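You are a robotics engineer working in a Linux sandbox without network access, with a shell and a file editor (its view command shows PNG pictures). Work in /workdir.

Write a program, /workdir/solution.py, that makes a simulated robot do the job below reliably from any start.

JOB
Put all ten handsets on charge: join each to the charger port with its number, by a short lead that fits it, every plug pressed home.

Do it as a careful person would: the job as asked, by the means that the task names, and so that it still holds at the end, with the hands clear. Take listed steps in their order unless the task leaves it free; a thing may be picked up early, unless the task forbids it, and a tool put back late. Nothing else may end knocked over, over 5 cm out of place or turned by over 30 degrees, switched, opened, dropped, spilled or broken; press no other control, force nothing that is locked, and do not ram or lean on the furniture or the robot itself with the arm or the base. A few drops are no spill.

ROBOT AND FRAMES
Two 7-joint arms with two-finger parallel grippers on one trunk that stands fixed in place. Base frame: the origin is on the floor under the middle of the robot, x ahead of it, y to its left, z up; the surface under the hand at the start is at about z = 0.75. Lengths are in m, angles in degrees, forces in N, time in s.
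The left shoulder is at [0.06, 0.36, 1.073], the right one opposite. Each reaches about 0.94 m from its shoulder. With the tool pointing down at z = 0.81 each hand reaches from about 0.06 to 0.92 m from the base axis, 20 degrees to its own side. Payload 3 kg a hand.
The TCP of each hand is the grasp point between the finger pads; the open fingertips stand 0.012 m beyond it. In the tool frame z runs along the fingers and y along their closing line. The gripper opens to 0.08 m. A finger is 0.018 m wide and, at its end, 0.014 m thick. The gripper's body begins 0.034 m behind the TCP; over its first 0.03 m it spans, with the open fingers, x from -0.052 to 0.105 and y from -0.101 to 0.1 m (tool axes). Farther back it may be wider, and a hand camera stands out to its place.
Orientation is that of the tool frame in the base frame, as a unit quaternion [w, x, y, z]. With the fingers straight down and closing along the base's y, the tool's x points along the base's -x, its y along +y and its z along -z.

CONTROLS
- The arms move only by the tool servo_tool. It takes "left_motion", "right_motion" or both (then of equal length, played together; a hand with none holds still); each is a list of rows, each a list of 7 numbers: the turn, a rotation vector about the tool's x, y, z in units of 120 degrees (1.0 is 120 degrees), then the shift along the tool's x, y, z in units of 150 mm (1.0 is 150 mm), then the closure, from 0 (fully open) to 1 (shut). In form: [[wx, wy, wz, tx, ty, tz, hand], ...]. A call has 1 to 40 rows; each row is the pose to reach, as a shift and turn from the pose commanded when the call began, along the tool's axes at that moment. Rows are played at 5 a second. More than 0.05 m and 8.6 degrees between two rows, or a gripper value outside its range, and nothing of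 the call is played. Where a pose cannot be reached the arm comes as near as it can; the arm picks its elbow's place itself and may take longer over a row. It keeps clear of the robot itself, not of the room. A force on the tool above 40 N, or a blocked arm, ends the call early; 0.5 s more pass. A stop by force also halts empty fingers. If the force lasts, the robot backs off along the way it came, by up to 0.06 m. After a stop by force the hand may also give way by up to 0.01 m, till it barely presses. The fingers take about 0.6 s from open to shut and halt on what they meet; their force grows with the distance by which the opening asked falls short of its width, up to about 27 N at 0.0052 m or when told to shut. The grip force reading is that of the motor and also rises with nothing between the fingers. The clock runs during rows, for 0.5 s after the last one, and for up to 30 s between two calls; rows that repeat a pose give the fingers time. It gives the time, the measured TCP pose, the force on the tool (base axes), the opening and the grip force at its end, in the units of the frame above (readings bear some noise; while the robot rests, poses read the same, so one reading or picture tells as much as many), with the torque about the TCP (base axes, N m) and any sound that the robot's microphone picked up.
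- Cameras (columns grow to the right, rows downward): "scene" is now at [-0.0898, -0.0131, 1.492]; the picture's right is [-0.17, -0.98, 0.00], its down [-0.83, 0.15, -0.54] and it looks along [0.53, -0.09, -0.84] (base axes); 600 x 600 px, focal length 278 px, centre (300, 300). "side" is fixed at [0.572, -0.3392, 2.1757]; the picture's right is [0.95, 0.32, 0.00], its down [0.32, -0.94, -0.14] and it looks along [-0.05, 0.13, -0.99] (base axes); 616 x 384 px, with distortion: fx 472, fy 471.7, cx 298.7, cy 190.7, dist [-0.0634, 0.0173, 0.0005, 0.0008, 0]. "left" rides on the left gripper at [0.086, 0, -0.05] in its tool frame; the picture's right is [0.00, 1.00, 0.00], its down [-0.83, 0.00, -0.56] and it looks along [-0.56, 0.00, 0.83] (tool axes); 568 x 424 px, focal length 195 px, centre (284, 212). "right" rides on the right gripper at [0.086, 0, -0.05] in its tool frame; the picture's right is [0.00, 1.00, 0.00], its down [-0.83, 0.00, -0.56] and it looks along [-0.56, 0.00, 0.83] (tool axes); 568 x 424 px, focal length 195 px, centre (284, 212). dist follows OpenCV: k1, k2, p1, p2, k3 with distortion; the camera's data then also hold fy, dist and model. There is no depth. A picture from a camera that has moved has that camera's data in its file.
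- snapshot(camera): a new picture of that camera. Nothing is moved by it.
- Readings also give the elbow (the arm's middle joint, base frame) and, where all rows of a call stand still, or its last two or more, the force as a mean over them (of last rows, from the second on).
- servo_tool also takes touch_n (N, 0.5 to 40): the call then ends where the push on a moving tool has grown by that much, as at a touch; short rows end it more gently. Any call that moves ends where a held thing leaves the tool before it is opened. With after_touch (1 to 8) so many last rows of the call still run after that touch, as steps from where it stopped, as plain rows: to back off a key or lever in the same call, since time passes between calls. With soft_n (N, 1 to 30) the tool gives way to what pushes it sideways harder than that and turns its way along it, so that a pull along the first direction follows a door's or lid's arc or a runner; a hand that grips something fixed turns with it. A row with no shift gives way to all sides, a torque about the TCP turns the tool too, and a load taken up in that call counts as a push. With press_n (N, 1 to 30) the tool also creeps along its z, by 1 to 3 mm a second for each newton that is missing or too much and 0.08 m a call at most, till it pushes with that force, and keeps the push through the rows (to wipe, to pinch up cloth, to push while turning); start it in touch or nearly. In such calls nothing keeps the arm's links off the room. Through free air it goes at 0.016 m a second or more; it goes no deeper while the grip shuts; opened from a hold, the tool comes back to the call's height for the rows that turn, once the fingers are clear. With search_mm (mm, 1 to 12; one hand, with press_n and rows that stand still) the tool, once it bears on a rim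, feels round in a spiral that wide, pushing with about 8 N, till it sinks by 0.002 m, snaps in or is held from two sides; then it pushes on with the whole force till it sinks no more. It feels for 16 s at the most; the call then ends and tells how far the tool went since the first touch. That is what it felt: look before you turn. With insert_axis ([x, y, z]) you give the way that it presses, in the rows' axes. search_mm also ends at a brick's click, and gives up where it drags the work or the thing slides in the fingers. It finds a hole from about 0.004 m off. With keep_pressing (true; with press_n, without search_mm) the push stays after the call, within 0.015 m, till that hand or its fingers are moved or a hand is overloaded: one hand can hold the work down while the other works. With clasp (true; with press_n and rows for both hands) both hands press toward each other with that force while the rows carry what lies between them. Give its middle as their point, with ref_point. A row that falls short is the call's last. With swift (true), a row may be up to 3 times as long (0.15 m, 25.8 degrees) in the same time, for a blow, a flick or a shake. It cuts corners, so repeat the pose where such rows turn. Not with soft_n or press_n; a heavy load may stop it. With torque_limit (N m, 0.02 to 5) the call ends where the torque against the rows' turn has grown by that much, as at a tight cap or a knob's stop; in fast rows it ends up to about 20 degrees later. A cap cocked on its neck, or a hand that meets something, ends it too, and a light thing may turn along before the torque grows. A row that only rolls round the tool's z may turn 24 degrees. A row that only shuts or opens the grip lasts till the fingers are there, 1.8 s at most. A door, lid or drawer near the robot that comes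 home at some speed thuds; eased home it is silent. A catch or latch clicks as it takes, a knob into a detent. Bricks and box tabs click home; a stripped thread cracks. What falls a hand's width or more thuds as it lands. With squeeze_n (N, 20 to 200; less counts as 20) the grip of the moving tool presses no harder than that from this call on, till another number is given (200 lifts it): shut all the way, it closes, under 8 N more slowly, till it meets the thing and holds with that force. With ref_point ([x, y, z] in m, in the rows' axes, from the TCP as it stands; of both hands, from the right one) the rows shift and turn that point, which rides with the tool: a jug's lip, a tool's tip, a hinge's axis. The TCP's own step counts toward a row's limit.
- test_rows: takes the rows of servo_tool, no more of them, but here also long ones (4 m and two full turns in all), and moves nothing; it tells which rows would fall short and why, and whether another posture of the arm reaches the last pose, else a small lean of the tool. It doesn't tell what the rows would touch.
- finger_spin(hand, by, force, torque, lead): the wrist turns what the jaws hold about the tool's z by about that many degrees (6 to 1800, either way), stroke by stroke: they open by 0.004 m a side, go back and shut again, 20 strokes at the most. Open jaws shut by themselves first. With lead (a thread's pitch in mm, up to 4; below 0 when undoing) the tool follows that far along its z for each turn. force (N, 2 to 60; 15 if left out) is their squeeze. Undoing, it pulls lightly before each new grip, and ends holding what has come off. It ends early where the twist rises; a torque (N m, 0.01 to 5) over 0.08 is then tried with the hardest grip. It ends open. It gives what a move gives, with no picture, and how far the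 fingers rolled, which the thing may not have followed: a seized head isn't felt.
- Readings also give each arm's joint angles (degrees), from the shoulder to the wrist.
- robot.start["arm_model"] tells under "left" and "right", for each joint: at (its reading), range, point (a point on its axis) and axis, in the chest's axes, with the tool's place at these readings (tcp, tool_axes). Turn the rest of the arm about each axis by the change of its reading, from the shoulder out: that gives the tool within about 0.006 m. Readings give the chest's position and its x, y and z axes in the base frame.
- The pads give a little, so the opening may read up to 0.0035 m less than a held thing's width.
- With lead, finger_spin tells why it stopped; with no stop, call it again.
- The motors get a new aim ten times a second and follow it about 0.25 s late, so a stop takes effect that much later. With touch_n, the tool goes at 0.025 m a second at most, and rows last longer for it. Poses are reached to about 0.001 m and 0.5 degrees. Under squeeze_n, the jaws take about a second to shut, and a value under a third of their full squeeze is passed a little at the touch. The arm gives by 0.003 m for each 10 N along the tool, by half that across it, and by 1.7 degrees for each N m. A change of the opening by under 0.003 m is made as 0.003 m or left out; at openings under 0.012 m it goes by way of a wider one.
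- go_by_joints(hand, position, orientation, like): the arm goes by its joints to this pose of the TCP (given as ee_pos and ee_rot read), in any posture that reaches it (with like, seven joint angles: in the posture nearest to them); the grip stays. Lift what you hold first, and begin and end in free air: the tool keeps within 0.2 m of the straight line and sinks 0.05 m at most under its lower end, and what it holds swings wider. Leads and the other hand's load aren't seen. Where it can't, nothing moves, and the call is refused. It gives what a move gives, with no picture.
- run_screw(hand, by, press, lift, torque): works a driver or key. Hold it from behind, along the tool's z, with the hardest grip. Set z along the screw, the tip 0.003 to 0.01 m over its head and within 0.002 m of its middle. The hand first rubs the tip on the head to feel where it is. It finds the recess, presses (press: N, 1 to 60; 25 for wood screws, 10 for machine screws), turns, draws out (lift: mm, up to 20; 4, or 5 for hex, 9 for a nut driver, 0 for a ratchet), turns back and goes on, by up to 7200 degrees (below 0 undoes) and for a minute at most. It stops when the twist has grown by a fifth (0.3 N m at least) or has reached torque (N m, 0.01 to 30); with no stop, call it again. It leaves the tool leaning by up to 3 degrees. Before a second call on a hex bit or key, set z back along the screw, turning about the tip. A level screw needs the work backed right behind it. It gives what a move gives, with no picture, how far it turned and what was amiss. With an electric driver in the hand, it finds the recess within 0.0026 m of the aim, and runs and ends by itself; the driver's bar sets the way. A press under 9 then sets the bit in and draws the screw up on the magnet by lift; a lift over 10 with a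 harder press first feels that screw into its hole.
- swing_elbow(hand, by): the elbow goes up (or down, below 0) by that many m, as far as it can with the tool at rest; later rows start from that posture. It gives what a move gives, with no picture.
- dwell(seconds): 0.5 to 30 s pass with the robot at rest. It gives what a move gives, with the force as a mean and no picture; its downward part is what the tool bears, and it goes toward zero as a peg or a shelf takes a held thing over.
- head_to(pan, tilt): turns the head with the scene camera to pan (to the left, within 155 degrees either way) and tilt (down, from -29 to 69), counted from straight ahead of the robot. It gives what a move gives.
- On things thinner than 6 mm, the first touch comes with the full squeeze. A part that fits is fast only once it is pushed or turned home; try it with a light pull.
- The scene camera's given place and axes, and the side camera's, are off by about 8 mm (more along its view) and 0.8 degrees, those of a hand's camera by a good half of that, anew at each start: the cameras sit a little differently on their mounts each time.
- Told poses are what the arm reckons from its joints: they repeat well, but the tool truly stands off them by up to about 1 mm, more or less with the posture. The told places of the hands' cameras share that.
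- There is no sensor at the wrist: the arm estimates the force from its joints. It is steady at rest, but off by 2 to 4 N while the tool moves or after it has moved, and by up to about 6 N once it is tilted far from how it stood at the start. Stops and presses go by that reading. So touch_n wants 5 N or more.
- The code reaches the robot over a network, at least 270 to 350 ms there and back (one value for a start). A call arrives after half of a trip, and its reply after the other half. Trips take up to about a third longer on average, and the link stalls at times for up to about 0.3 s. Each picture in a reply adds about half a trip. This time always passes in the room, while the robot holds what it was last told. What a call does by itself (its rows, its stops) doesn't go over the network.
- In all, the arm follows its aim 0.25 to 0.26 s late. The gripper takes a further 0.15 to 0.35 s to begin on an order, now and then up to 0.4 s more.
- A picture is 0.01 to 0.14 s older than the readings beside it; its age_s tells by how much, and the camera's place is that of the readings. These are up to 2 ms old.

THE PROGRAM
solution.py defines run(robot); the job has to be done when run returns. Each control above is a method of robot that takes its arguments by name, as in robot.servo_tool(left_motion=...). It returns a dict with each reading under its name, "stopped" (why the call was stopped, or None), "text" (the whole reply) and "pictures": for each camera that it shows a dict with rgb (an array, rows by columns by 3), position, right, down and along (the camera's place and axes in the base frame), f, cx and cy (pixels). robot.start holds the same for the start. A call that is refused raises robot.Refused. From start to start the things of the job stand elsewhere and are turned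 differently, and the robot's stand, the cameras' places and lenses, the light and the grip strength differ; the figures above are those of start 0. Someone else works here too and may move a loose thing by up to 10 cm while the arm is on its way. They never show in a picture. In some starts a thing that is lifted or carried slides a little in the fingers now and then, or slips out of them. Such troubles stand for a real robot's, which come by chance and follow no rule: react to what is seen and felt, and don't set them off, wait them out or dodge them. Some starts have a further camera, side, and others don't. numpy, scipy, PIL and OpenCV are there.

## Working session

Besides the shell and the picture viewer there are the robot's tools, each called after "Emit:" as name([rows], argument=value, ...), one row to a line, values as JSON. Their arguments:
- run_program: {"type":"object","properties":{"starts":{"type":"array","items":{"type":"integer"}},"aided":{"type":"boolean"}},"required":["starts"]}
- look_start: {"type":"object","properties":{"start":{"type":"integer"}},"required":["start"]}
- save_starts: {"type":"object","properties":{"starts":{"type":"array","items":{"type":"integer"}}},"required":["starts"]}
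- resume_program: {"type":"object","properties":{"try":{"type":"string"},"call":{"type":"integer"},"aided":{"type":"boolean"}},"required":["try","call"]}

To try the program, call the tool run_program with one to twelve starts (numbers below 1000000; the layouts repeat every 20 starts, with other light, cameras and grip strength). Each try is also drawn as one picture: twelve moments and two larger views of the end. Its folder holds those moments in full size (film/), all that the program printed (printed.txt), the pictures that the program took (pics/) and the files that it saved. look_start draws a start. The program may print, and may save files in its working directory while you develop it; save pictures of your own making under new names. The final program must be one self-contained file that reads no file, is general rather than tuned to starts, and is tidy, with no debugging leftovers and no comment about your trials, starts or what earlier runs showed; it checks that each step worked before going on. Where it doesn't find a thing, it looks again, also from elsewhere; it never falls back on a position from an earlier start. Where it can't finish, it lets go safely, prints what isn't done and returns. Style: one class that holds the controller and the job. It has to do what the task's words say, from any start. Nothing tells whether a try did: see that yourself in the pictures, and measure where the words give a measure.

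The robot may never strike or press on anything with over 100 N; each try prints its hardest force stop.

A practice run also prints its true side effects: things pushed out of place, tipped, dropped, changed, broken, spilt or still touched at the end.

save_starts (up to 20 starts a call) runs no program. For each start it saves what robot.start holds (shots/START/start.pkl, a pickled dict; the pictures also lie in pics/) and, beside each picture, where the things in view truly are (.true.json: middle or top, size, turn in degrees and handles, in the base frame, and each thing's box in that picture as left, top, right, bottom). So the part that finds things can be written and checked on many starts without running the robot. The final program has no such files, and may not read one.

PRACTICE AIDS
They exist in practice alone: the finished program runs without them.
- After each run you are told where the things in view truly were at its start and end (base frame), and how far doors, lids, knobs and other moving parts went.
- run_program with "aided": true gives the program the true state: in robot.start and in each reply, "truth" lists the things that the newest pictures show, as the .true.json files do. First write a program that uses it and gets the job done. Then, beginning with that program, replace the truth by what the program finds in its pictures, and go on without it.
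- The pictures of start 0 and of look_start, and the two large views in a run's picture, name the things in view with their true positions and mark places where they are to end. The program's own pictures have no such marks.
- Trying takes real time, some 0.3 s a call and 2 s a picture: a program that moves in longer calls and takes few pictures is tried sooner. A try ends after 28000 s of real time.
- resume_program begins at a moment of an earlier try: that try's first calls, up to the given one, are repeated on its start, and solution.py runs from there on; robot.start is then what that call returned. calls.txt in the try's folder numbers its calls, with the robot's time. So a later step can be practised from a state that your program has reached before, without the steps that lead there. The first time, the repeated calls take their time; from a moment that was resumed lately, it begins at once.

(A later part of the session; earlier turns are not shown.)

```bash
cd /workdir; cat src/a_head.py; cat src/c_kin.py
```

```text
"""Put ten handsets on charge, each joined to the charger port with its number.

A lead is fetched to the clear strip in front of the charger. Each of its plugs is then picked up by one
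hand, passed to the other so that it points along the fingers, and pressed home. Lengths are in m.
"""
import re
from contextlib import suppress
from itertools import takewhile
from types import SimpleNamespace as Thing

import cv2
import numpy as np
from scipy.optimize import least_squares
from scipy.spatial.transform import Rotation

HANDS = ('left', 'right')
OTHER = {'left': 'right', 'right': 'left'}
SIDE = {'left': 1, 'right': -1}
X, Y, Z = np.eye(3)

TABLE = 0.75                    # height of the table top
COUNT, PITCH = 10, 0.038        # ports and rack slots, both numbered from the left
PORT_Z = 0.779                  # height of the charger's top
SOCKET_BACK = 0.077             # the handsets' sockets lie this far behind the ports
SOCKET_Z = {'white': 0.902, 'black': 0.874}     # by the colour of the lead that fits
HOLES = {'wide': (0.0125, 0.005), 'white': (0.009, 0.004), 'black': (0.0036, 0.0036)}     # along x and y

# Plugs: length, width and thickness of the body, then of the metal tip.
PLUGS = {'wide': (0.024, 0.016, 0.008, 0.009, 0.012, 0.0045),
         'white': (0.021, 0.012, 0.0065, 0.007, 0.0083, 0.0025),
         'black': (0.024, 0.011, 0.008, 0.009, 0.003, 0.003)}

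SLIPS = (0, 8, -8)              # degrees by which a plug may have slipped round between the pads
TIP_LEVER = 0.028               # from the pads' middle to the tip of a plug that points along the fingers

COLOURS = ('white', 'black')
CABLE_STEP = 0.005

# The bench as seen from the middle of the row of ports (x back, y left, z from the floor), and boxes on it.
FRONT, BACK, RIGHT, LEFT = -0.191, 0.268, -0.505, 0.48
STATION = np.array([[[-0.028, -0.216, 0], [0.022, 0.216, PORT_Z]],          # charger
                    [[0.025, -0.211, 0], [0.13, 0.211, 0.757]],             # rack's foot
                    [[0.03, -0.195, 0], [0.13, 0.195, 0.812]],              # rack
                    [[0.04, -0.18, 0], [0.114, 0.18, 0.904]]])              # handsets
WALLS = np.array([[[BACK, -2, 0], [2, 2, 3]], [[-2, -2, 0], [2, RIGHT, 3]], [[FRONT, LEFT + 0.04, 0], [2, 2, 0.95]]])
STANDING_PLUGS = np.array([[[-0.01, -0.178, 0], [0.01, 0.178, 0.815]], [[0.068, -0.178, 0], [0.086, 0.178, 0.935]]])
# Zones of the bench: the hand that looks, its camera's place and lean, and two corners.
ZONES = {'left back': ('left', (0.075, 0.29, 1.0), 0, (0.02, 0.05), (BACK, LEFT)),
         'left front': ('left', (-0.06, 0.29, 1.01), -20, (FRONT, 0.1), (0.09, LEFT)),
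         'right back': ('right', (0.075, -0.29, 1.0), 0, (0.02, RIGHT), (BACK, -0.05)),
         'right front': ('right', (-0.06, -0.29, 1.01), -20, (FRONT, RIGHT), (0.09, -0.1)),
         'front': ('right', (-0.1, 0.1, 1.02), -20, (FRONT, -0.15), (-0.02, 0.36))}
# Where there is room to take a plug however it points: on both sides of the station, and before it.
ROOMY = np.array([[[0.03, -0.37, 0], [0.1, -0.29, 1]], [[-0.1, 0.29, 0], [0.1, 0.35, 1]],
                  [[-0.125, -0.06, 0], [-0.1, 0.2, 1]]])
CORD = -0.228                   # the charger's own cord runs back along this line
STRIP = -0.115                  # the middle of the clear strip before the charger
HIGH = 1.06                     # an empty hand passes over everything at this height
CARRY = 1.09                    # a lead hangs clear of the table from this height

OPEN, PINCH = 0.08, 0.032
PORT_LEAN = 20                  # over a port, the wrist leans away from the rack by so many degrees
GRIP_AHEAD = 0.002              # a plug is picked up with the pads' middle this far ahead of its body
HAND_BOXES = np.array([[[-0.03, -0.102, -0.092], [0.03, 0.102, -0.034]],    # body, in the tool frame
                       [[-0.052, -0.03, -0.09], [-0.03, 0.03, -0.045]],     # its back
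                       [[0.03, -0.02, -0.085], [0.11, 0.02, -0.04]],        # camera
                       [[-0.05, -0.05, -0.33], [0.05, 0.05, -0.092]]])      # wrist
# The forearm bulges toward the other arm: balls so far from the wrist that way and toward the elbow.
FOREARM, FOREARM_RADIUS = np.array([[0, 0], [0.05, 0], [0.09, 0], [0.09, 0.06]]), 0.045
CAMERA_AT = np.array([0.086, 0.0, -0.05])       # a hand's camera, in its tool frame
MOUNT_SPREAD = np.array([0.005, 0.005, 0.008, 0.008, 0.008, 0.008])     # how far it may be off, in m and radians
PADS_AT = np.array([[-0.0046, -0.0476, 0.0048], [-0.0046, 0.0476, 0.0048]])     # the open fingers' dark pads


# ---------------------------------------------------------------- geometry

def unit(v):
    v = np.asarray(v, float)
    return v / np.linalg.norm(v)


def wound(degrees, middle=0):
    """The same angle, within half a turn of middle."""
    return (degrees - middle + 180) % 360 - 180 + middle


def heading(degrees):
    return np.array([np.cos(np.radians(degrees)), np.sin(np.radians(degrees)), 0.0])


def frame(z, x):
    """The tool orientation with the fingers along z and the camera's side toward x."""
    z = unit(z)
    x = unit(np.asarray(x, float) - z * np.dot(x, z))
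    return np.column_stack([x, np.cross(z, x), z])


def angle_between(R, S):
    return np.degrees(np.arccos(np.clip((np.trace(R.T @ S) - 1) / 2, -1, 1)))


def grid(*axes):
    return np.stack(np.meshgrid(*axes, indexing='ij'), -1).reshape(-1, len(axes))


def tool(yaw, lean=0.0):
    """Fingers down with the camera's side toward the heading yaw; lean tips the wrist toward that side."""
    side = heading(yaw)
    return frame(-Z * np.cos(np.radians(lean)) - side * np.sin(np.radians(lean)), side)


def camera_pose(eye, yaw, lean):
    R = tool(yaw, lean)
    return np.asarray(eye, float) - R @ CAMERA_AT, R


def pinch_pose(point, yaw, lean):
    """The pose with the fingertips just over the table on both sides of a point."""
    R = tool(yaw, lean)
    p = np.r_[point[:2], 0] - R[:, 2] * 0.008
    return at_height((p, R), TABLE + 0.0012 - 0.012 * R[2, 2] + 0.009 * abs(R[2, 0]))


def taking_way(pose, held):
    """The way of the hand that takes a plug over from one at this pose. It comes in with its camera's side
    foremost, so that the cable leaves it on that side. A wide plug is taken by its flats."""
    p, R = pose
    along, wide = R[:, 0], held.kind == 'wide'
    crosswise = wide and by_edges('wide', held.width)
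    camera, aside = (-np.sign(R[0, 1]) * R[:, 1], 0.045) if crosswise else (R[:, 2], 0.02)
    lean = np.radians(PORT_LEAN * wide)
    S = frame(along * np.cos(lean) - camera * np.sin(lean), camera)
    take = p + R @ held.face - along * PLUGS[held.kind][0] / 2 - S[:, 2] * 0.012
    return [(take - along * 0.09 - camera * aside, S), (take - along * 0.012 - camera * aside, S, 0.025),
            (take - along * 0.012, S, 0.012), (take, S, 0.005)]


def wide_hold(deeper=0.0):
    """How a wide plug sits in the fingers that have taken it over."""
    along = X * np.sin(np.radians(PORT_LEAN)) + Z * np.cos(np.radians(PORT_LEAN))
    return Thing(kind='wide', along=along, face=Z * 0.012 + along * (0.012 - deeper), width=PLUGS['wide'][2])


def upright(held, face, yaw, slip=0):
    """The pose that holds a plug tip down, with its face at this point and the camera toward yaw, if the plug has
    slipped round between the pads by so many degrees."""
    pads, turn = Z * 0.006, Rotation.from_rotvec(Y * np.radians(slip))
    R = tool(yaw, np.degrees(np.arctan2(held.along[0], held.along[2])) + slip)
    return face - R @ (pads + turn.apply(held.face - pads)), R


def holds(kind, opening):
    """Whether fingers at this opening can be holding the body of a plug of this kind."""
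    _, width, thick, *_ = PLUGS[kind]
    return thick - 0.0016 < opening < np.hypot(width, thick) + 0.0004


def by_edges(kind, opening):
    """Whether fingers at this opening hold a plug by its narrow edges rather than by its flats."""
    _, width, thick, *_ = PLUGS[kind]
    return opening > (width + thick) / 2 - 0.0006


def pinch_at(point, yaw, half, side=0, skew=0, lean=0, lift=0):
    """A grip on something of this half width that lies along yaw on the bench. Side 180 has the camera behind;
    with a lift, the fingertips stay over any cables that lie there."""
    askew = np.radians(abs(skew))
    reach = max(half + 0.0045, 0.0052 / np.cos(askew)) + 0.009 * np.tan(askew)
    return Thing(pose=raised(pinch_pose(point, yaw + side + skew, lean), lift), opening=min(2 * reach, OPEN),
                 side=side, lean=lean, lift=lift, across=heading(yaw + 90), half=half)


def cheapest(options, surcharge):
    """The cost and the rest of that option (cost, ...) which costs least with its surcharge. That is slow to work
    out, so it is asked for only where it can matter."""
    best = np.inf, None
    for cost, *rest in sorted(options, key=lambda option: option[0]):
        if cost >= best[0]:
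            break
        best = min(best, (cost + surcharge(*rest), rest), key=lambda option: option[0])
    return best


def turned(pose, point, axis, degrees):
    turn = Rotation.from_rotvec(unit(axis) * np.radians(degrees)).as_matrix()
    return point + turn @ (pose[0] - point), turn @ pose[1]


def raised(pose, by):
    return pose[0] + Z * by, pose[1]


def at_height(pose, z):
    return raised(pose, z - pose[0][2])


def box_points(low, high, spacing=0.02):
    return grid(*[np.linspace(a, b, int((b - a) / spacing) + 2) for a, b in zip(low, high)])


def gap(points, boxes):
    """The least distance from the points to the boxes; below 0 where a point lies inside one."""
    beyond = np.maximum(boxes[:, None, 0] - points, points - boxes[:, None, 1])
    return (np.linalg.norm(np.maximum(beyond, 0), axis=2) + np.minimum(beyond.max(2), 0)).min(initial=1.0)


def hidden(eye, points, boxes):
    """Which points lie behind one of the boxes, as seen from eye."""
    ends = (boxes[:, :, None] - eye) / (points - eye + 1e-9)
    return (ends.min(1).max(2).clip(0) < ends.max(1).min(2).clip(max=1)).any(0)

# ---------------------------------------------------------------- arms

HAND_POINTS = np.vstack([box_points(*box) for box in HAND_BOXES])


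def finger_points(opening):
    return grid([-0.009, 0.009], np.outer([-1, 1], opening / 2 + np.array([0, 0.016])).ravel(), [-0.03, -0.01, 0.012])


def arm_chain(model, chest, side):
    axes = np.array(model['axis'], float)
    return Thing(side=side, at=np.radians(model['at']), limits=np.array(model['range'], float),
                 points=np.array(model['point']) + chest, axes=axes / np.linalg.norm(axes, axis=1)[:, None],
                 tcp=np.array(model['tcp']) + chest, R=np.array(model['tool_axes'], float).T)


def forward(arm, q):
    """The tool's pose, and each joint's point and axis, at the joint angles q (radians)."""
    R, t, points, axes = np.eye(3), np.zeros(3), [], []
    for point, axis, change in zip(arm.points, arm.axes, q - arm.at):
        points.append(R @ point + t)
        axes.append(R @ axis)
        R = R @ cv2.Rodrigues(axis * change)[0]
        t = points[-1] - R @ point
    return R @ arm.tcp + t, R @ arm.R, np.array(points), np.array(axes)


def swing(arm, p):
    """How far the arm is swung toward the other one when its tool is at p, in degrees."""
    return np.degrees(np.arctan2(arm.side * (arm.points[0, 1] - p[1]), p[0] - arm.points[0, 0]))


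def tilt_and_yaw(arm, pose):
    """The tool's tilt (a rotation vector) and its camera's heading, wound the way that the wrist must wind."""
    p, R = pose
    tilt = Rotation.align_vectors([R[:, 2]], [-Z])[0]
    x, y, _ = tilt.inv().apply(R[:, 0])
    return np.r_[tilt.as_rotvec(), wound(np.degrees(np.arctan2(y, x)), arm.side * (135 - swing(arm, p)))]


def posture(arm, pose):
    """The elbow-up joint angles (degrees) for a tool pose and where the arm's parts then are, or None."""
    p, R = pose
    swung = swing(arm, p)
    q = np.radians([0.8 * swung, 0, 0.2 * swung, 130, 0, 55, arm.side * tilt_and_yaw(arm, pose)[3] - 180 + swung])
    for _ in range(25):
        tcp, axes_now, points, axes = forward(arm, q)
        miss = np.r_[p - tcp, 0.3 * cv2.Rodrigues(R @ axes_now.T)[0].ravel()]
        if np.linalg.norm(miss) < 5e-4:
            elbow, wrist = points[3], points[5]
            forearm = wrist + FOREARM @ [-arm.side * axes[5], unit(elbow - wrist)]
            return Thing(angles=wound(np.degrees(q), arm.limits.mean(1)), elbow=elbow, wrist=wrist, forearm=forearm)
        J = np.vstack([np.cross(axes, tcp - points).T, 0.3 * axes.T])
        step = J.T @ np.linalg.solve(J @ J.T + 2e-4 * np.eye(6), miss)
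        q = q + step * min(1, 0.4 / np.abs(step).max())
    return None


def route(arm, start, via, end, step=0.046):
    """Evenly spaced poses from start through the points via to end, turning the way that the wrist allows."""
    points = np.array([start[0], *via, end[0]])
    gone = np.r_[0, np.cumsum(np.linalg.norm(np.diff(points, axis=0), axis=1))]
    first, last = tilt_and_yaw(arm, start), tilt_and_yaw(arm, end)
    degrees = np.linalg.norm(np.r_[np.degrees(last - first)[:3], last[3] - first[3]])
    way = []
    for share in np.linspace(0, 1, int(max(gone[-1] / step, degrees / 7.6)) + 2)[1:]:
        *tilt, yaw = first + (last - first) * share
        way.append((np.array([np.interp(share * gone[-1], gone, column) for column in points.T]),
                    Rotation.from_rotvec(tilt).as_matrix() @ tool(yaw)))
    return way
```

```bash
cd /workdir; cat src/b_vision.py
```

```text
# ---------------------------------------------------------------- vision

def project(view, points):
    q = (np.asarray(points) - view.p) @ view.R
    return q[..., :2] / np.maximum(q[..., 2:], 1e-3) * view.f + view.c


def remounted(view, mount):
    """The view as it truly is, given its camera's shift and turn from the told place."""
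    p, R = view.told
    return Thing(**{**vars(view), 'p': p + R @ mount[:3], 'R': R @ Rotation.from_rotvec(mount[3:]).as_matrix()})


def sample(image, pixels, border=0):
    flat = np.asarray(pixels, np.float32).reshape(-1, 2)
    padded = np.resize(flat, (-(-len(flat) // 1024), 1024, 2))
    values = cv2.remap(image, padded, None, cv2.INTER_LINEAR, borderValue=(border,) * 4)
    return values.reshape(-1, *image.shape[2:])[:len(flat)].reshape(pixels.shape[:-1] + image.shape[2:])


def find_pads(rgb):
    """Pixel centres of the two dark finger pads against a plain ground, or None."""
    grey = cv2.GaussianBlur(rgb.astype(np.float32).mean(2), (0, 0), 0.7)
    top, blobs, square = 245, [], np.ones((5, 5))
    for left, right in ((120, 250), (318, 448)):
        window = grey[top:372, left:right]
        smooth = cv2.blur(window, (15, 15))
        core = np.unravel_index(smooth.argmin(), smooth.shape)
        dark = window < 0.6 * smooth[core] + 0.4 * np.median(window)
        labels = cv2.connectedComponents(cv2.morphologyEx(dark.astype(np.uint8), cv2.MORPH_OPEN, square))[1]
        blob = cv2.morphologyEx((labels == labels[core]).astype(np.uint8), cv2.MORPH_CLOSE, square)
        rows, columns = np.nonzero(blob)
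        blobs.append((columns.mean() + left, rows.mean() + top, len(rows)))
    (u0, v0, n0), (u1, v1, n1) = blobs
    sound = abs(v0 - v1) < 6 and abs(n0 - n1) < 0.15 * n0 and 0.033 < n0 / (u1 - u0) ** 2 < 0.056
    return np.array([[u0, v0], [u1, v1]]) if sound else None


def plan_view(view, low, high, z, step):
    """The picture laid flat on the plane at height z: rows run along x, columns along y."""
    xs, ys = np.arange(low[0], high[0], step), np.arange(low[1], high[1], step)
    points = grid(xs, ys, [z]).reshape(len(xs), len(ys), 3)
    pixels = project(view, points).astype(np.float32)
    rgb = cv2.remap(view.rgb, pixels, None, cv2.INTER_CUBIC)
    seen = cv2.remap(view.clear, pixels, None, cv2.INTER_NEAREST) > 0
    return Thing(rgb=rgb, seen=seen, points=points, low=np.array(low[:2], float), step=step, eye=view.p)


def at(plan, image, points, border=0):
    return sample(image, ((points[..., :2] - plan.low) / plan.step)[..., ::-1], border)


def mark_leads(plan):
    """Give the plan its marks: how white, how black and how unlike the table each point is."""
    rgb = plan.rgb.copy()
    rgb[~plan.seen] = np.median(rgb[plan.seen], 0)
    scale = plan.step / 0.002
    ground = cv2.medianBlur(cv2.resize(rgb, None, fx=scale, fy=scale, interpolation=cv2.INTER_AREA), 29)
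    ground = np.log(cv2.resize(ground.astype(np.float32), rgb.shape[1::-1]) + 8)
    change = np.log(cv2.GaussianBlur(rgb.astype(np.float32), (0, 0), 0.6) + 8) - ground
    bluer = change[..., 2] - change[..., :2].mean(2)
    black = np.clip((np.clip(bluer, 0, 0.3) * 0.8 - change.mean(2) - 0.3) / 0.45, 0, 1)
    light = np.clip((change[..., 2] + 0.2) / 0.2, 0, 1)
    reach = np.ones((round(0.025 / plan.step) | 1,) * 2)
    peak = cv2.dilate(cv2.GaussianBlur(bluer * light * plan.seen, (0, 0), 0.0012 / plan.step), reach)
    neutral = np.clip((bluer / np.clip(cv2.blur(peak, reach.shape), 0.09, 0.3) - 0.25) / 0.5, 0, 1)
    white = neutral * light
    plan.marks = np.dstack([white, black, np.maximum(neutral, black)]) * plan.seen[..., None].astype(np.float32)
    plan.anything = plan.marks[..., 2].copy()
    plan.thick = cv2.morphologyEx(plan.anything, cv2.MORPH_OPEN, cv2.getStructuringElement(cv2.MORPH_ELLIPSE, (7, 7)))


def plug_pattern(kind, on_edge, colour):
    """Sample points (along, across; from the middle of the body) and their weight for each mark. Seen aslant, a
    plug shows its sides: so also how far each point then moves outward, and how high over the middle it lies."""
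    length, width, thick, tip, tip_width, tip_thick = np.array(PLUGS[kind]) * 1000
    if on_edge:
        width, thick, tip_width, tip_thick = thick, width, tip_thick, tip_width
    end, half, tip_half, own = length / 2, width / 2, tip_width / 2, COLOURS.index(colour)

    def band(u0, u1, v0, v1, mark, weight, spread, lift=(0, 0)):
        us = np.linspace(u0, u1, max(2, round((u1 - u0) / 3.5) + 1))
        vs = np.linspace(v0, v1, max(2, round((v1 - v0) / 2.5) + 1))
        points = grid(us, np.r_[-vs, vs])
        weights = np.tile(np.eye(3)[mark] * weight / len(points), (len(points), 1))
        return points / 1000, weights, np.sign(points) * spread / 2000, np.ones_like(points) * lift / 2000

    parts = [band(1 - end, end - 1, 0.5, half - 0.7, own, 0.35, (0, 0), (thick, thick)),
             band(1 - end, end - 1, half - 2, half - 0.7, own, 0.3, (0, thick), (thick, 0)),
             band(0.7 - end, 2.5 - end, 0.5, half - 0.7, own, 0.08, (thick, 0)),
             band(-end - 22, -end - 1, 0.1, 0.7, own, 0.15, (0, 0)),
             band(end + 1, end + tip - 0.7, 0.1, max(tip_half - 1, 0.3), 2, 0.12, (tip_thick, 0)),
             band(-end, end, half + 0.7, half + 3, own, -0.6, (0, thick)),
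             band(-end - 6, -end - 0.7, 3.5, max(half, 5), own, -0.3, (thick, 0)),
             band(-end - 22, -end - 8, 4.5, 7, own, -0.1, (0, 0)),
             band(end + tip + 0.7, end + tip + 4, 0.1, half, own, -0.25, (tip_thick, 0)),
             band(end + 0.7, end + tip, tip_half + 1.5, half + 2, own, -0.1, (thick, tip_thick))]
    return [np.vstack(column) for column in zip(*parts)]


def placed(poses, offsets):
    """Where points given along and across a thing lie, for each of its poses (x, y, heading in degrees)."""
    c, s = np.cos(np.radians(poses[:, 2:])), np.sin(np.radians(poses[:, 2:]))
    u, v = offsets[..., 0], offsets[..., 1]
    return np.stack([poses[:, :1] + c * u - s * v, poses[:, 1:2] + s * u + c * v], -1)


def shapes_of(colours):
    return [(kind, on_edge, colour) for colour in colours for kind in (colour, 'wide') for on_edge in (False, True)]


def find_plugs(plan, shapes, least):
    """The plugs of these shapes (kind, on edge, colour) in a marked plan, best match first."""
    found = []
    stride, size = round(0.003 / plan.step), round(0.005 / plan.step) | 1
    for kind, on_edge, colour in shapes:
        offsets, weights, spread, lift = plug_pattern(kind, on_edge, colour)
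        height = PLUGS[kind][1 if on_edge else 2] / 2

        def rate(poses):
            slant = (poses[:, :2] - plan.eye[:2]) / (plan.eye[2] - TABLE)
            own_slant = placed(np.c_[0 * slant, -poses[:, 2]], slant[:, None])
            points = placed(poses, offsets + spread * np.abs(own_slant) + lift * own_slant)
            points = points + slant[:, None] * (height + TABLE - plan.points[0, 0, 2])
            return at(plan, plan.marks, points).reshape(len(poses), -1) @ weights.ravel()

        solid = cv2.blur(plan.marks[..., COLOURS.index(colour)], (size, size))[::stride, ::stride]
        seeds = plan.points[::stride, ::stride][solid > 0.55][:1500, :2]
        if not len(seeds):
            continue
        poses = [np.c_[seeds, np.full(len(seeds), yaw)] for yaw in range(0, 360, 15)]
        poses, scores = np.vstack(poses), np.concatenate([rate(p) for p in poses])
        for _ in range(16):
            if not len(poses) or scores.max() < least - 0.15:
                break
            pose = poses[scores.argmax()]
            far = np.linalg.norm(poses[:, :2] - pose[:2], axis=1) > 0.008
            poses, scores = poses[far], scores[far]
            trials = [pose, pose + [0, 0, 180]]
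            for reach in (1.5, 1.5, 0.7, 0.3):
                moves = grid(*[np.arange(-2, 3)] * 3) * [0.001, 0.001, 3] * reach
                trials = [(t + moves)[rate(t + moves).argmax()] for t in trials]
            results = rate(np.array(trials))
            x, y, yaw = trials[results.argmax()]
            middle = np.array([x, y, TABLE + height])
            found.append(Thing(kind=kind, on_edge=on_edge, colour=colour, score=results.max(), yaw=yaw % 360,
                               middle=middle, face=middle + heading(yaw) * PLUGS[kind][0] / 2, plan=plan))
    kept = []
    for plug in sorted(found, key=lambda p: -p.score):
        if plug.score > least and all(np.linalg.norm(plug.middle - k.middle) > 0.011 for k in kept):
            plug.cable = follow_cable(plan, plug)
            kept.append(plug)
    return kept


def follow_cable(plan, plug):
    """Poses (x, y, heading) every CABLE_STEP along the cable from a plug's rear, as far as it can be followed."""
    mark = np.ascontiguousarray(plan.marks[..., COLOURS.index(plug.colour)])
    ahead = np.arange(1, 7) * 0.002
    line, flanks = grid(ahead, [0]), grid(ahead, [-0.005, 0.005])
    rear = plug.middle - heading(plug.yaw) * (PLUGS[plug.kind][0] / 2 + 0.004)
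    pose, path, misses = np.array([*rear[:2], plug.yaw + 180]), [], 0
    bends = np.arange(-30, 31, 5)
    while len(path) < 56 and misses < 3:
        poses = pose + np.outer(bends, [0, 0, 1])
        scores = at(plan, mark, placed(poses, line)).mean(1) - 0.5 * at(plan, mark, placed(poses, flanks)).mean(1)
        best = (scores - 0.004 * np.abs(bends)).argmax()
        pose = poses[best] + heading(poses[best, 2]) * CABLE_STEP
        misses = misses + 1 if scores[best] < 0.22 else 0
        path.append(pose)
    return np.reshape(path[:len(path) - misses], (-1, 3))


def course(plug):
    """Points on the bench along a plug and its cable."""
    points = np.vstack([plug.face[:2], plug.middle[:2], plug.cable[:, :2]])
    return np.c_[points, np.full(len(points), TABLE)]


def covered(plug):
    """The points at which a cable of the other colour passes over a plug's lead."""
    points, own = course(plug)[1:], COLOURS.index(plug.colour)
    points = np.vstack([points[:-1] + np.diff(points, axis=0) * share for share in np.arange(0, 1, 0.2)] + [points])
    marks = at(plug.plan, plug.plan.marks, points)
    return points[marks[:, 1 - own] - marks[:, own] > 0.5]


def contact(plug, other):
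    """Over what length two plugs' cables run together: much for the ends of one lead, a little where leads cross."""
    return CABLE_STEP * (distances(course(plug), course(other)) < 0.005).sum()


def one_lead(plug, other):
    """Whether these are two ends of one lead, or two sightings of one end."""
    same = np.linalg.norm(plug.middle - other.middle) < 0.01
    return plug.colour == other.colour and (same or contact(plug, other) > 0.05)


def distances(points, others):
    """How far each point lies from the nearest of the others, seen from above."""
    return np.linalg.norm(points[:, None, :2] - others[:, :2], axis=2).min(1, initial=1.0)


def clutter(plan, grip):
    """How much lies under the open fingers at a grip, or between them beside what they are to take."""
    p, R = grip.pose
    across = np.arange(0.0005, grip.opening / 2 + 0.018, 0.001)
    offsets = grid(np.arange(-0.011, 0.0115, 0.001), np.r_[-across[::-1], across], [0.008])
    own = (abs(offsets[:, 1]) < grip.opening / 2 + 0.001) & (abs(offsets @ R.T @ grip.across) < grip.half + 0.005)
    marks = (at(plan, plan.thick if grip.lift else plan.anything, p + offsets @ R.T) * ~own).reshape(23, -1)
    return 14 * max(0, cv2.blur(marks, (4, 4)).max() - 0.4) + np.clip(marks - 0.3, 0, 1).sum() / 31


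def table_likeness(plan):
    """1 where the plan is about as light and as yellow as the table, 0 where it is far darker or greyer."""
    log = np.log(cv2.GaussianBlur(plan.rgb.astype(np.float32), (0, 0), 1.0) + 8)
    light, yellow = log.mean(2), log[..., :2].mean(2) - log[..., 2]
    ahead = plan.seen & (np.abs(plan.points[..., :2] - [0.48, -0.1]) < [0.2, 0.35]).all(2)
    table = ahead & (light > np.median(light[ahead]))
    return np.minimum(np.clip((light - np.median(light[table]) + 0.8) / 0.35, 0, 1),
                      np.clip((yellow - np.median(yellow[table]) + 0.18) / 0.1, 0, 1))


def find_charger(view):
    """Rough (x, y, heading in degrees) of the middle of the row of ports: a dark bar on the light table."""
    plan = plan_view(view, (0.1, -0.7), (0.9, 0.5), (TABLE + PORT_Z) / 2, 0.002)
    light = table_likeness(plan)
    end = PITCH * (COUNT - 1) / 2 + 0.025
    along, deep = np.linspace(-end + 0.01, end - 0.01, 16), [-0.02, -0.008, 0.004]
    pairs = [(grid([-0.045, -0.034], along), grid([-0.022, 0.008], along))]
    pairs += [(grid(deep, [s * (end + 0.006), s * (end + 0.03)]), grid(deep, [s * (end - 0.006), s * (end - 0.03)]))
              for s in (-1, 1)]

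    def rate(poses):
        steps = np.array([at(plan, light, placed(poses, outer)).mean(1) - at(plan, light, placed(poses, inner)).mean(1)
                          for outer, inner in pairs])
        return steps.min(0) + 0.5 * steps.mean(0)

    poses = grid(np.arange(0.3, 0.7, 0.006), np.arange(-0.35, 0.15, 0.008), np.arange(-12, 13, 3))
    poses = poses[rate(poses).argmax()] + grid(*[np.arange(-4, 5)] * 3) * [0.0015, 0.002, 0.5]
    scores = rate(poses)
    return poses[scores.argmax()] if scores.max() > 0.7 else None


def hole_plan(view, low, high, z, kind):
    """A plan whose score tells how much darker a hole of this kind would be there than each of its four sides."""
    plan = plan_view(view, low, high, z, 0.0004)
    light = np.log(plan.rgb.max(2).astype(np.float32) + 12)
    half_x, half_y = np.array(HOLES[kind]) / 2
    x, y = np.meshgrid(*[np.arange(-24, 25) * plan.step] * 2, indexing='ij')

    def mean(area):
        return cv2.filter2D(light, -1, area.astype(np.float32) / area.sum())

    sides = [mean((s * u > a) & (s * u < a + 0.0016) & (np.abs(v) < b))
             for u, v, a, b in ((x, y, half_x, 0.7 * half_y), (y, x, half_y, 0.8 * half_x)) for s in (-1, 1)]
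    inside = mean((np.abs(x) < half_x - 0.0004) & (np.abs(y) < half_y - 0.0005))
    score = 0.6 * np.min(sides, 0) + 0.4 * np.mean(sides, 0) - inside
    plan.score = cv2.GaussianBlur(score, (0, 0), 1.5) * plan.seen
    return plan


def best_hole(plan, point, reach):
    """The best scoring point of a hole plan within reach of point, and its score (0 on the window's border)."""
    offsets = grid(*[np.linspace(-reach, reach, 41)] * 2)
    scores = at(plan, plan.score, point[:2] + offsets)
    offset = offsets[scores.argmax()]
    return np.r_[point[:2] + offset, plan.points[0, 0, 2]], scores.max() * (np.abs(offset).max() < reach)


def port_row():
    return np.c_[np.zeros(COUNT), PITCH * ((COUNT - 1) / 2 - np.arange(COUNT))]


def find_ports(view, rough):
    """Sightings (index, point) of the charger's ports near a rough (x, y, heading)."""
    plan = hole_plan(view, rough[:2] - [0.08, 0.22], rough[:2] + [0.08, 0.22], PORT_Z, 'wide')
    blurred = cv2.GaussianBlur(np.clip(plan.score, 0, 0.3), (0, 0), 2)
    poses = rough + grid(np.arange(-0.012, 0.0125, 0.001), np.arange(-0.018, 0.0185, 0.001), np.arange(-5, 5.1, 0.25))
    rows = placed(poses, port_row())
    row = rows[at(plan, blurred, rows).sum(1).argmax()]
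    holes = [best_hole(plan, point, 0.003) for point in row]
    return [(i, point) for i, (point, score) in enumerate(holes) if score > 0.08]
```

```bash
cd /workdir; cat src/d_ctl.py
```

```text
class Setback(Exception):
    """A step didn't work; the job may try it again."""


class Refusal(Setback):
    """The robot refused a call, and nothing has moved."""


class ChargingJob:
    """The controller of both arms, and the job that they do."""

    def __init__(self, robot):
        self.robot = robot
        self.state = dict(robot.start)
        chest = np.array(self.state['chest position'])
        self.arms = {hand: arm_chain(self.state['arm_model'][hand], chest, SIDE[hand]) for hand in HANDS}
        self.opening = {hand: OPEN for hand in HANDS}
        self.held = {hand: None for hand in HANDS}
        self.mount = {hand: np.zeros(6) for hand in HANDS}      # each camera's true place, less the told one
        self.origin, self.yaw = np.zeros(3), 0.0                # of the station's frame
        self.slots = []
        self.snaps = 0                                          # how many were heard so far
        self.loose = {}                                         # plugs by the zone that they were last seen in
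        self.changed = set(ZONES)                               # zones that want a new look
        self.tried = []                                         # (plug, pose) of grips that came to nothing

    # ------------------------------------------------------------ controller

    def call(self, control, **arguments):
        try:
            reply = getattr(self.robot, control)(**arguments)
        except self.robot.Refused as refusal:
            raise Refusal(refusal) from refusal
        self.state.update(reply)
        self.snaps += sum('snap' in line for line in reply['text'].splitlines() if line.startswith('heard'))
        return reply

    def pose(self, hand):
        w, x, y, z = self.state[hand + '_ee_rot']
        return np.array(self.state[hand + '_ee_pos'], float), Rotation.from_quat([x, y, z, w]).as_matrix()

    def width(self, hand):
        return self.state[hand + '_gripper_width']

    def row(self, hand, p, R):
        p0, R0 = self.pose(hand)
        spin = np.degrees(Rotation.from_matrix(R0.T @ R).as_rotvec()) / 120
        return [float(v) for v in (*spin, *(R0.T @ (p - p0) / 0.15), 1 - self.opening[hand] / OPEN)]

    def trace(self, hand, way):
        """One pose for each row along straight lines through the poses of way."""
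        poses = [self.pose(hand)]
        for p, R, *slow in way:
            p0, R0 = poses[-1]
            spin = Rotation.from_matrix(R0.T @ R).as_rotvec()
            count = int(max(np.linalg.norm(p - p0) / min([0.047, *slow]), angle_between(R0, R) / 8.3)) + 1
            poses += [(p0 + (p - p0) * i / count, R0 @ Rotation.from_rotvec(spin * i / count).as_matrix())
                      for i in range(1, count + 1)]
        return poses[1:]

    def move(self, ways, strict=True, **guard):
        """Move each hand through its poses (p, R), or (p, R, length of a row) for a slower stretch.
        Unless strict, it will do if the arm comes as near as it can."""
        traces = {hand: self.trace(hand, way) for hand, way in ways.items()}
        length = max(map(len, traces.values()))
        traces = {hand: poses + poses[-1:] * (length - len(poses)) for hand, poses in traces.items()}
        while length:
            count = min(length, 40)
            for hand, poses in traces.items():
                beyond = [angle_between(self.pose(hand)[1], R) > 160 for _, R in poses[:count]]
                count = max(1, beyond.index(True)) if any(beyond) else count
            free = self.play({hand: poses[:count] for hand, poses in traces.items()}, **guard)
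            for hand, poses in traces.items():
                if free and not self.stands_at(hand, poses[count - 1]):
                    self.play({hand: self.trace(hand, [(*poses[count - 1], 0.03)])[:40]}, **guard)
                if not self.stands_at(hand, poses[count - 1]):
                    if strict:
                        raise Setback(f'the {hand} hand fell short of its aim')
                    return
            traces, length = {hand: poses[count:] for hand, poses in traces.items()}, length - count

    def play(self, traces, **guard):
        reply = self.call('servo_tool', **guard, **{hand + '_motion': [self.row(hand, *pose) for pose in poses]
                                                    for hand, poses in traces.items()})
        if reply['stopped'] and 'blocked' not in reply['stopped']:
            raise Setback(reply['stopped'])
        return not reply['stopped']

    def stands_at(self, hand, pose):
        p, R = self.pose(hand)
        return np.linalg.norm(p - pose[0]) < 0.02 and angle_between(R, pose[1]) < 6

    def grip(self, hand, opening):
        self.opening[hand] = opening
        self.move({hand: [self.pose(hand)]})
        return self.width(hand)

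    def within_reach(self, hand, pose):
        """The pose, or the nearest one that the arm can take toward the middle of its reach."""
        outward = (pose[0] - self.arms[hand].points[0]) * [1, 1, 0]
        poses = ((pose[0] + (0.5 * unit(outward) - outward) * share, pose[1]) for share in np.arange(0, 0.7, 0.05))
        return next((near for near in poses if self.strain(hand, near) < 0.6), pose)

    def above(self, hand, pose):
        """The poses that lead up from this one to where the hand is over everything, with room to turn."""
        top = pose if pose[0][2] > HIGH - 0.01 else self.within_reach(hand, at_height(pose, HIGH))
        u, v, z = self.local(top[0])
        poses = [pose, top, (self.place(min(u, BACK - 0.14), max(v, RIGHT + 0.14), z), pose[1])]
        return [pose] + [now for before, now in zip(poses, poses[1:]) if np.linalg.norm(now[0] - before[0]) > 0.01]

    def swing_to(self, hand, pose):
        """Go to a pose through free air by the joints, which also brings the elbow up."""
        found = posture(self.arms[hand], pose)
        x, y, z, w = Rotation.from_matrix(pose[1]).as_quat().tolist()
        try:
            reply = self.call('go_by_joints', hand=hand, position=pose[0].tolist(), orientation=[w, x, y, z],
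                              **({'like': found.angles.tolist()} if found else {}))
            if reply['stopped']:
                raise Setback(reply['stopped'])
        except Refusal:
            self.move({hand: route(self.arms[hand], self.pose(hand), [], pose)})

    def park(self, hand):
        pose = np.array([0.36, SIDE[hand] * 0.4, 1.4]), tool(SIDE[hand] * 130)
        if np.linalg.norm(self.pose(hand)[0] - pose[0]) > 0.03:
            self.move({hand: self.above(hand, self.pose(hand))[1:]}, strict=False)
            self.swing_to(hand, pose)

    def elbow_room(self, elbow):
        return gap(self.local(np.array([elbow])), WALLS) - 0.11

    def raise_elbow(self, hand):
        """Long turns of the wrist let the elbow sag aside: toward the wall, or to where it would swing right round
        on the next way down or up."""
        found = posture(self.arms[hand], self.pose(hand))
        if found and found.angles[1] < 20:
            cramped = self.elbow_room(self.state[hand + '_elbow']) < min(0.09, self.elbow_room(found.elbow) - 0.015)
            if cramped or abs(self.state[hand + '_joint angles'][2] - found.angles[2]) > 20:
                self.swing_to(hand, self.pose(hand))

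    def travel(self, hand, pose):
        """Bring an empty hand to a pose: up, over everything, and down. A long way goes by the joints, unless
        their arc would meet the back wall."""
        self.park(OTHER[hand])
        rise, descent = self.above(hand, self.pose(hand)), self.above(hand, pose)[::-1]
        across = route(self.arms[hand], rise[-1], [], descent[0])
        ends = self.local(np.array([rise[-1][0], descent[0][0]]))
        swings = len(across) > 8 and (ends[:, 0].min() < 0.03 or np.ptp(ends[:, 1]) < 0.2)
        self.move({hand: rise[1:] + ([] if swings else across)})
        if swings:
            self.swing_to(hand, descent[0])
        self.raise_elbow(hand)
        self.move({hand: descent[1:]})

    def look(self, hand):
        picture = self.call('snapshot', camera=hand)['pictures'][hand]
        told = np.array(picture['position']), np.column_stack([picture['right'], picture['down'], picture['along']])
        view = remounted(Thing(rgb=picture['rgb'], f=picture['f'], c=np.array([picture['cx'], picture['cy']]) - 0.5,
                               told=told, hand=hand, tool=self.pose(hand)), self.mount[hand])
        p, R = view.tool
        fingertips = project(view, p + R @ [0.011, 0, 0.013])[1]
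        view.clear = np.zeros(view.rgb.shape[:2], np.uint8)
        view.clear[2:int(fingertips) - 2, 2:-2] = 1
        return view

    # ------------------------------------------------------------ the station

    def place(self, u, v, z):
        """A point of the station's frame, in the base frame."""
        return self.origin + heading(self.yaw) * u + heading(self.yaw + 90) * v + Z * z

    def local(self, points):
        return (points - self.origin) @ np.column_stack([heading(self.yaw), heading(self.yaw + 90), Z])

    def sight_pads(self):
        """Where each camera sees its own finger pads, held up before the wall."""
        sightings = {}
        for x, z, lean in ((0.36, 1.33, 0), (0.4, 1.4, 20), (0.33, 1.25, -15)):
            hands = [hand for hand in HANDS if hand not in sightings]
            if hands:
                poses = {hand: (np.array([x, SIDE[hand] * 0.36, z]), tool(180, lean)) for hand in hands}
                self.move({hand: route(self.arms[hand], self.pose(hand), [], poses[hand]) for hand in hands})
            for hand in hands:
                view = self.look(hand)
                pixels = find_pads(view.rgb)
                if pixels is not None:
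                    sightings[hand] = view, pixels
        return list(sightings.values())

    def calibrate(self, pads, ports):
        """Fit the cameras' mounts and the station's frame to the sightings of pads and ports."""
        def misses(x):
            mounts = dict(zip(HANDS, x[3:].reshape(2, 6)))
            row = np.c_[placed(x[None, :3], port_row())[0], np.full(COUNT, PORT_Z)]
            parts = [mount / MOUNT_SPREAD for mount in mounts.values()]
            parts += [(project(remounted(view, mounts[view.hand]), view.tool[0] + PADS_AT @ view.tool[1].T) - pixels) / 0.4
                      for view, pixels in pads]
            parts += [(project(remounted(view, mounts[view.hand]), row[indices]) - pixels) / 0.5
                      for view, indices, pixels in ports]
            return np.concatenate([part.ravel() for part in parts])

        x = np.r_[self.origin[:2], self.yaw, self.mount['left'], self.mount['right']]
        x = least_squares(misses, x, loss='soft_l1', x_scale=np.r_[0.01, 0.01, 1, MOUNT_SPREAD, MOUNT_SPREAD]).x
        self.origin, self.yaw, self.mount = np.r_[x[:2], 0], x[2], dict(zip(HANDS, x[3:].reshape(2, 6)))

    def locate_charger(self):
        for eye in ((0.42, -0.12, 1.15), (0.4, -0.03, 1.18), (0.44, -0.22, 1.2)):
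            self.move({'right': route(self.arms['right'], self.pose('right'), [], camera_pose(eye, 180, -20))})
            rough = find_charger(self.look('right'))
            if rough is not None:
                self.origin, self.yaw = np.r_[rough[:2], 0], rough[2]
                return
        raise Setback('the charger was not found')

    def survey(self):
        """Find the station, its ports and the handsets' sockets, and true up the cameras on the way."""
        pads = self.sight_pads()
        self.calibrate(pads, [])
        self.locate_charger()
        views, ports = [], []
        for hand in ('right', 'left'):
            side = SIDE[hand]
            for v, yaw in ((-0.11, 180), (0, 180), (0, 110), (0.12, 180)):
                pose = self.within_reach(hand, camera_pose(self.place(0.03, side * v, 1.025), side * yaw, -15))
                if views and views[-1].hand == hand:
                    self.move({hand: [pose]}, strict=False)
                else:
                    self.travel(hand, pose)
                view = self.look(hand)
                near = [(i, p) for i, p in find_ports(view, np.r_[self.origin[:2], self.yaw]) if abs(p - view.p)[1] < 0.16]
                if len(near) > 3:
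                    ports.append((view, [i for i, _ in near], project(view, [p for _, p in near])))
                views.append(view)
        if len({i for _, indices, _ in ports for i in indices}) < COUNT:
            raise Setback('not all ports were found')
        self.calibrate(pads, ports)
        views = [remounted(view, self.mount[view.hand]) for view in views]
        self.slots = [self.find_slot(views, index, v) for index, (_, v) in enumerate(port_row())]

    def find_slot(self, views, index, v):
        """A port, the socket of the handset with its number, and the colour of the lead that fits that socket."""
        about, options = self.place(SOCKET_BACK, v, 0), []
        for colour in COLOURS:
            holes = [best_hole(hole_plan(view, about - 0.02, about + 0.02, SOCKET_Z[colour], colour), about, 0.005)
                     for view in views if abs(view.p - about)[1] < 0.11]
            holes = [(point, score) for point, score in holes if score > 0.2]
            if holes:
                options.append((sum(score for _, score in holes), colour, np.median([p for p, _ in holes], 0)))
        if not options:
            raise Setback(f'the socket of handset {index + 1} was not found')
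        _, colour, socket = max(options, key=lambda option: option[0])
        return Thing(number=index + 1, v=v, port=self.place(0, v, PORT_Z), socket=socket, colour=colour, ends_in=0)
```

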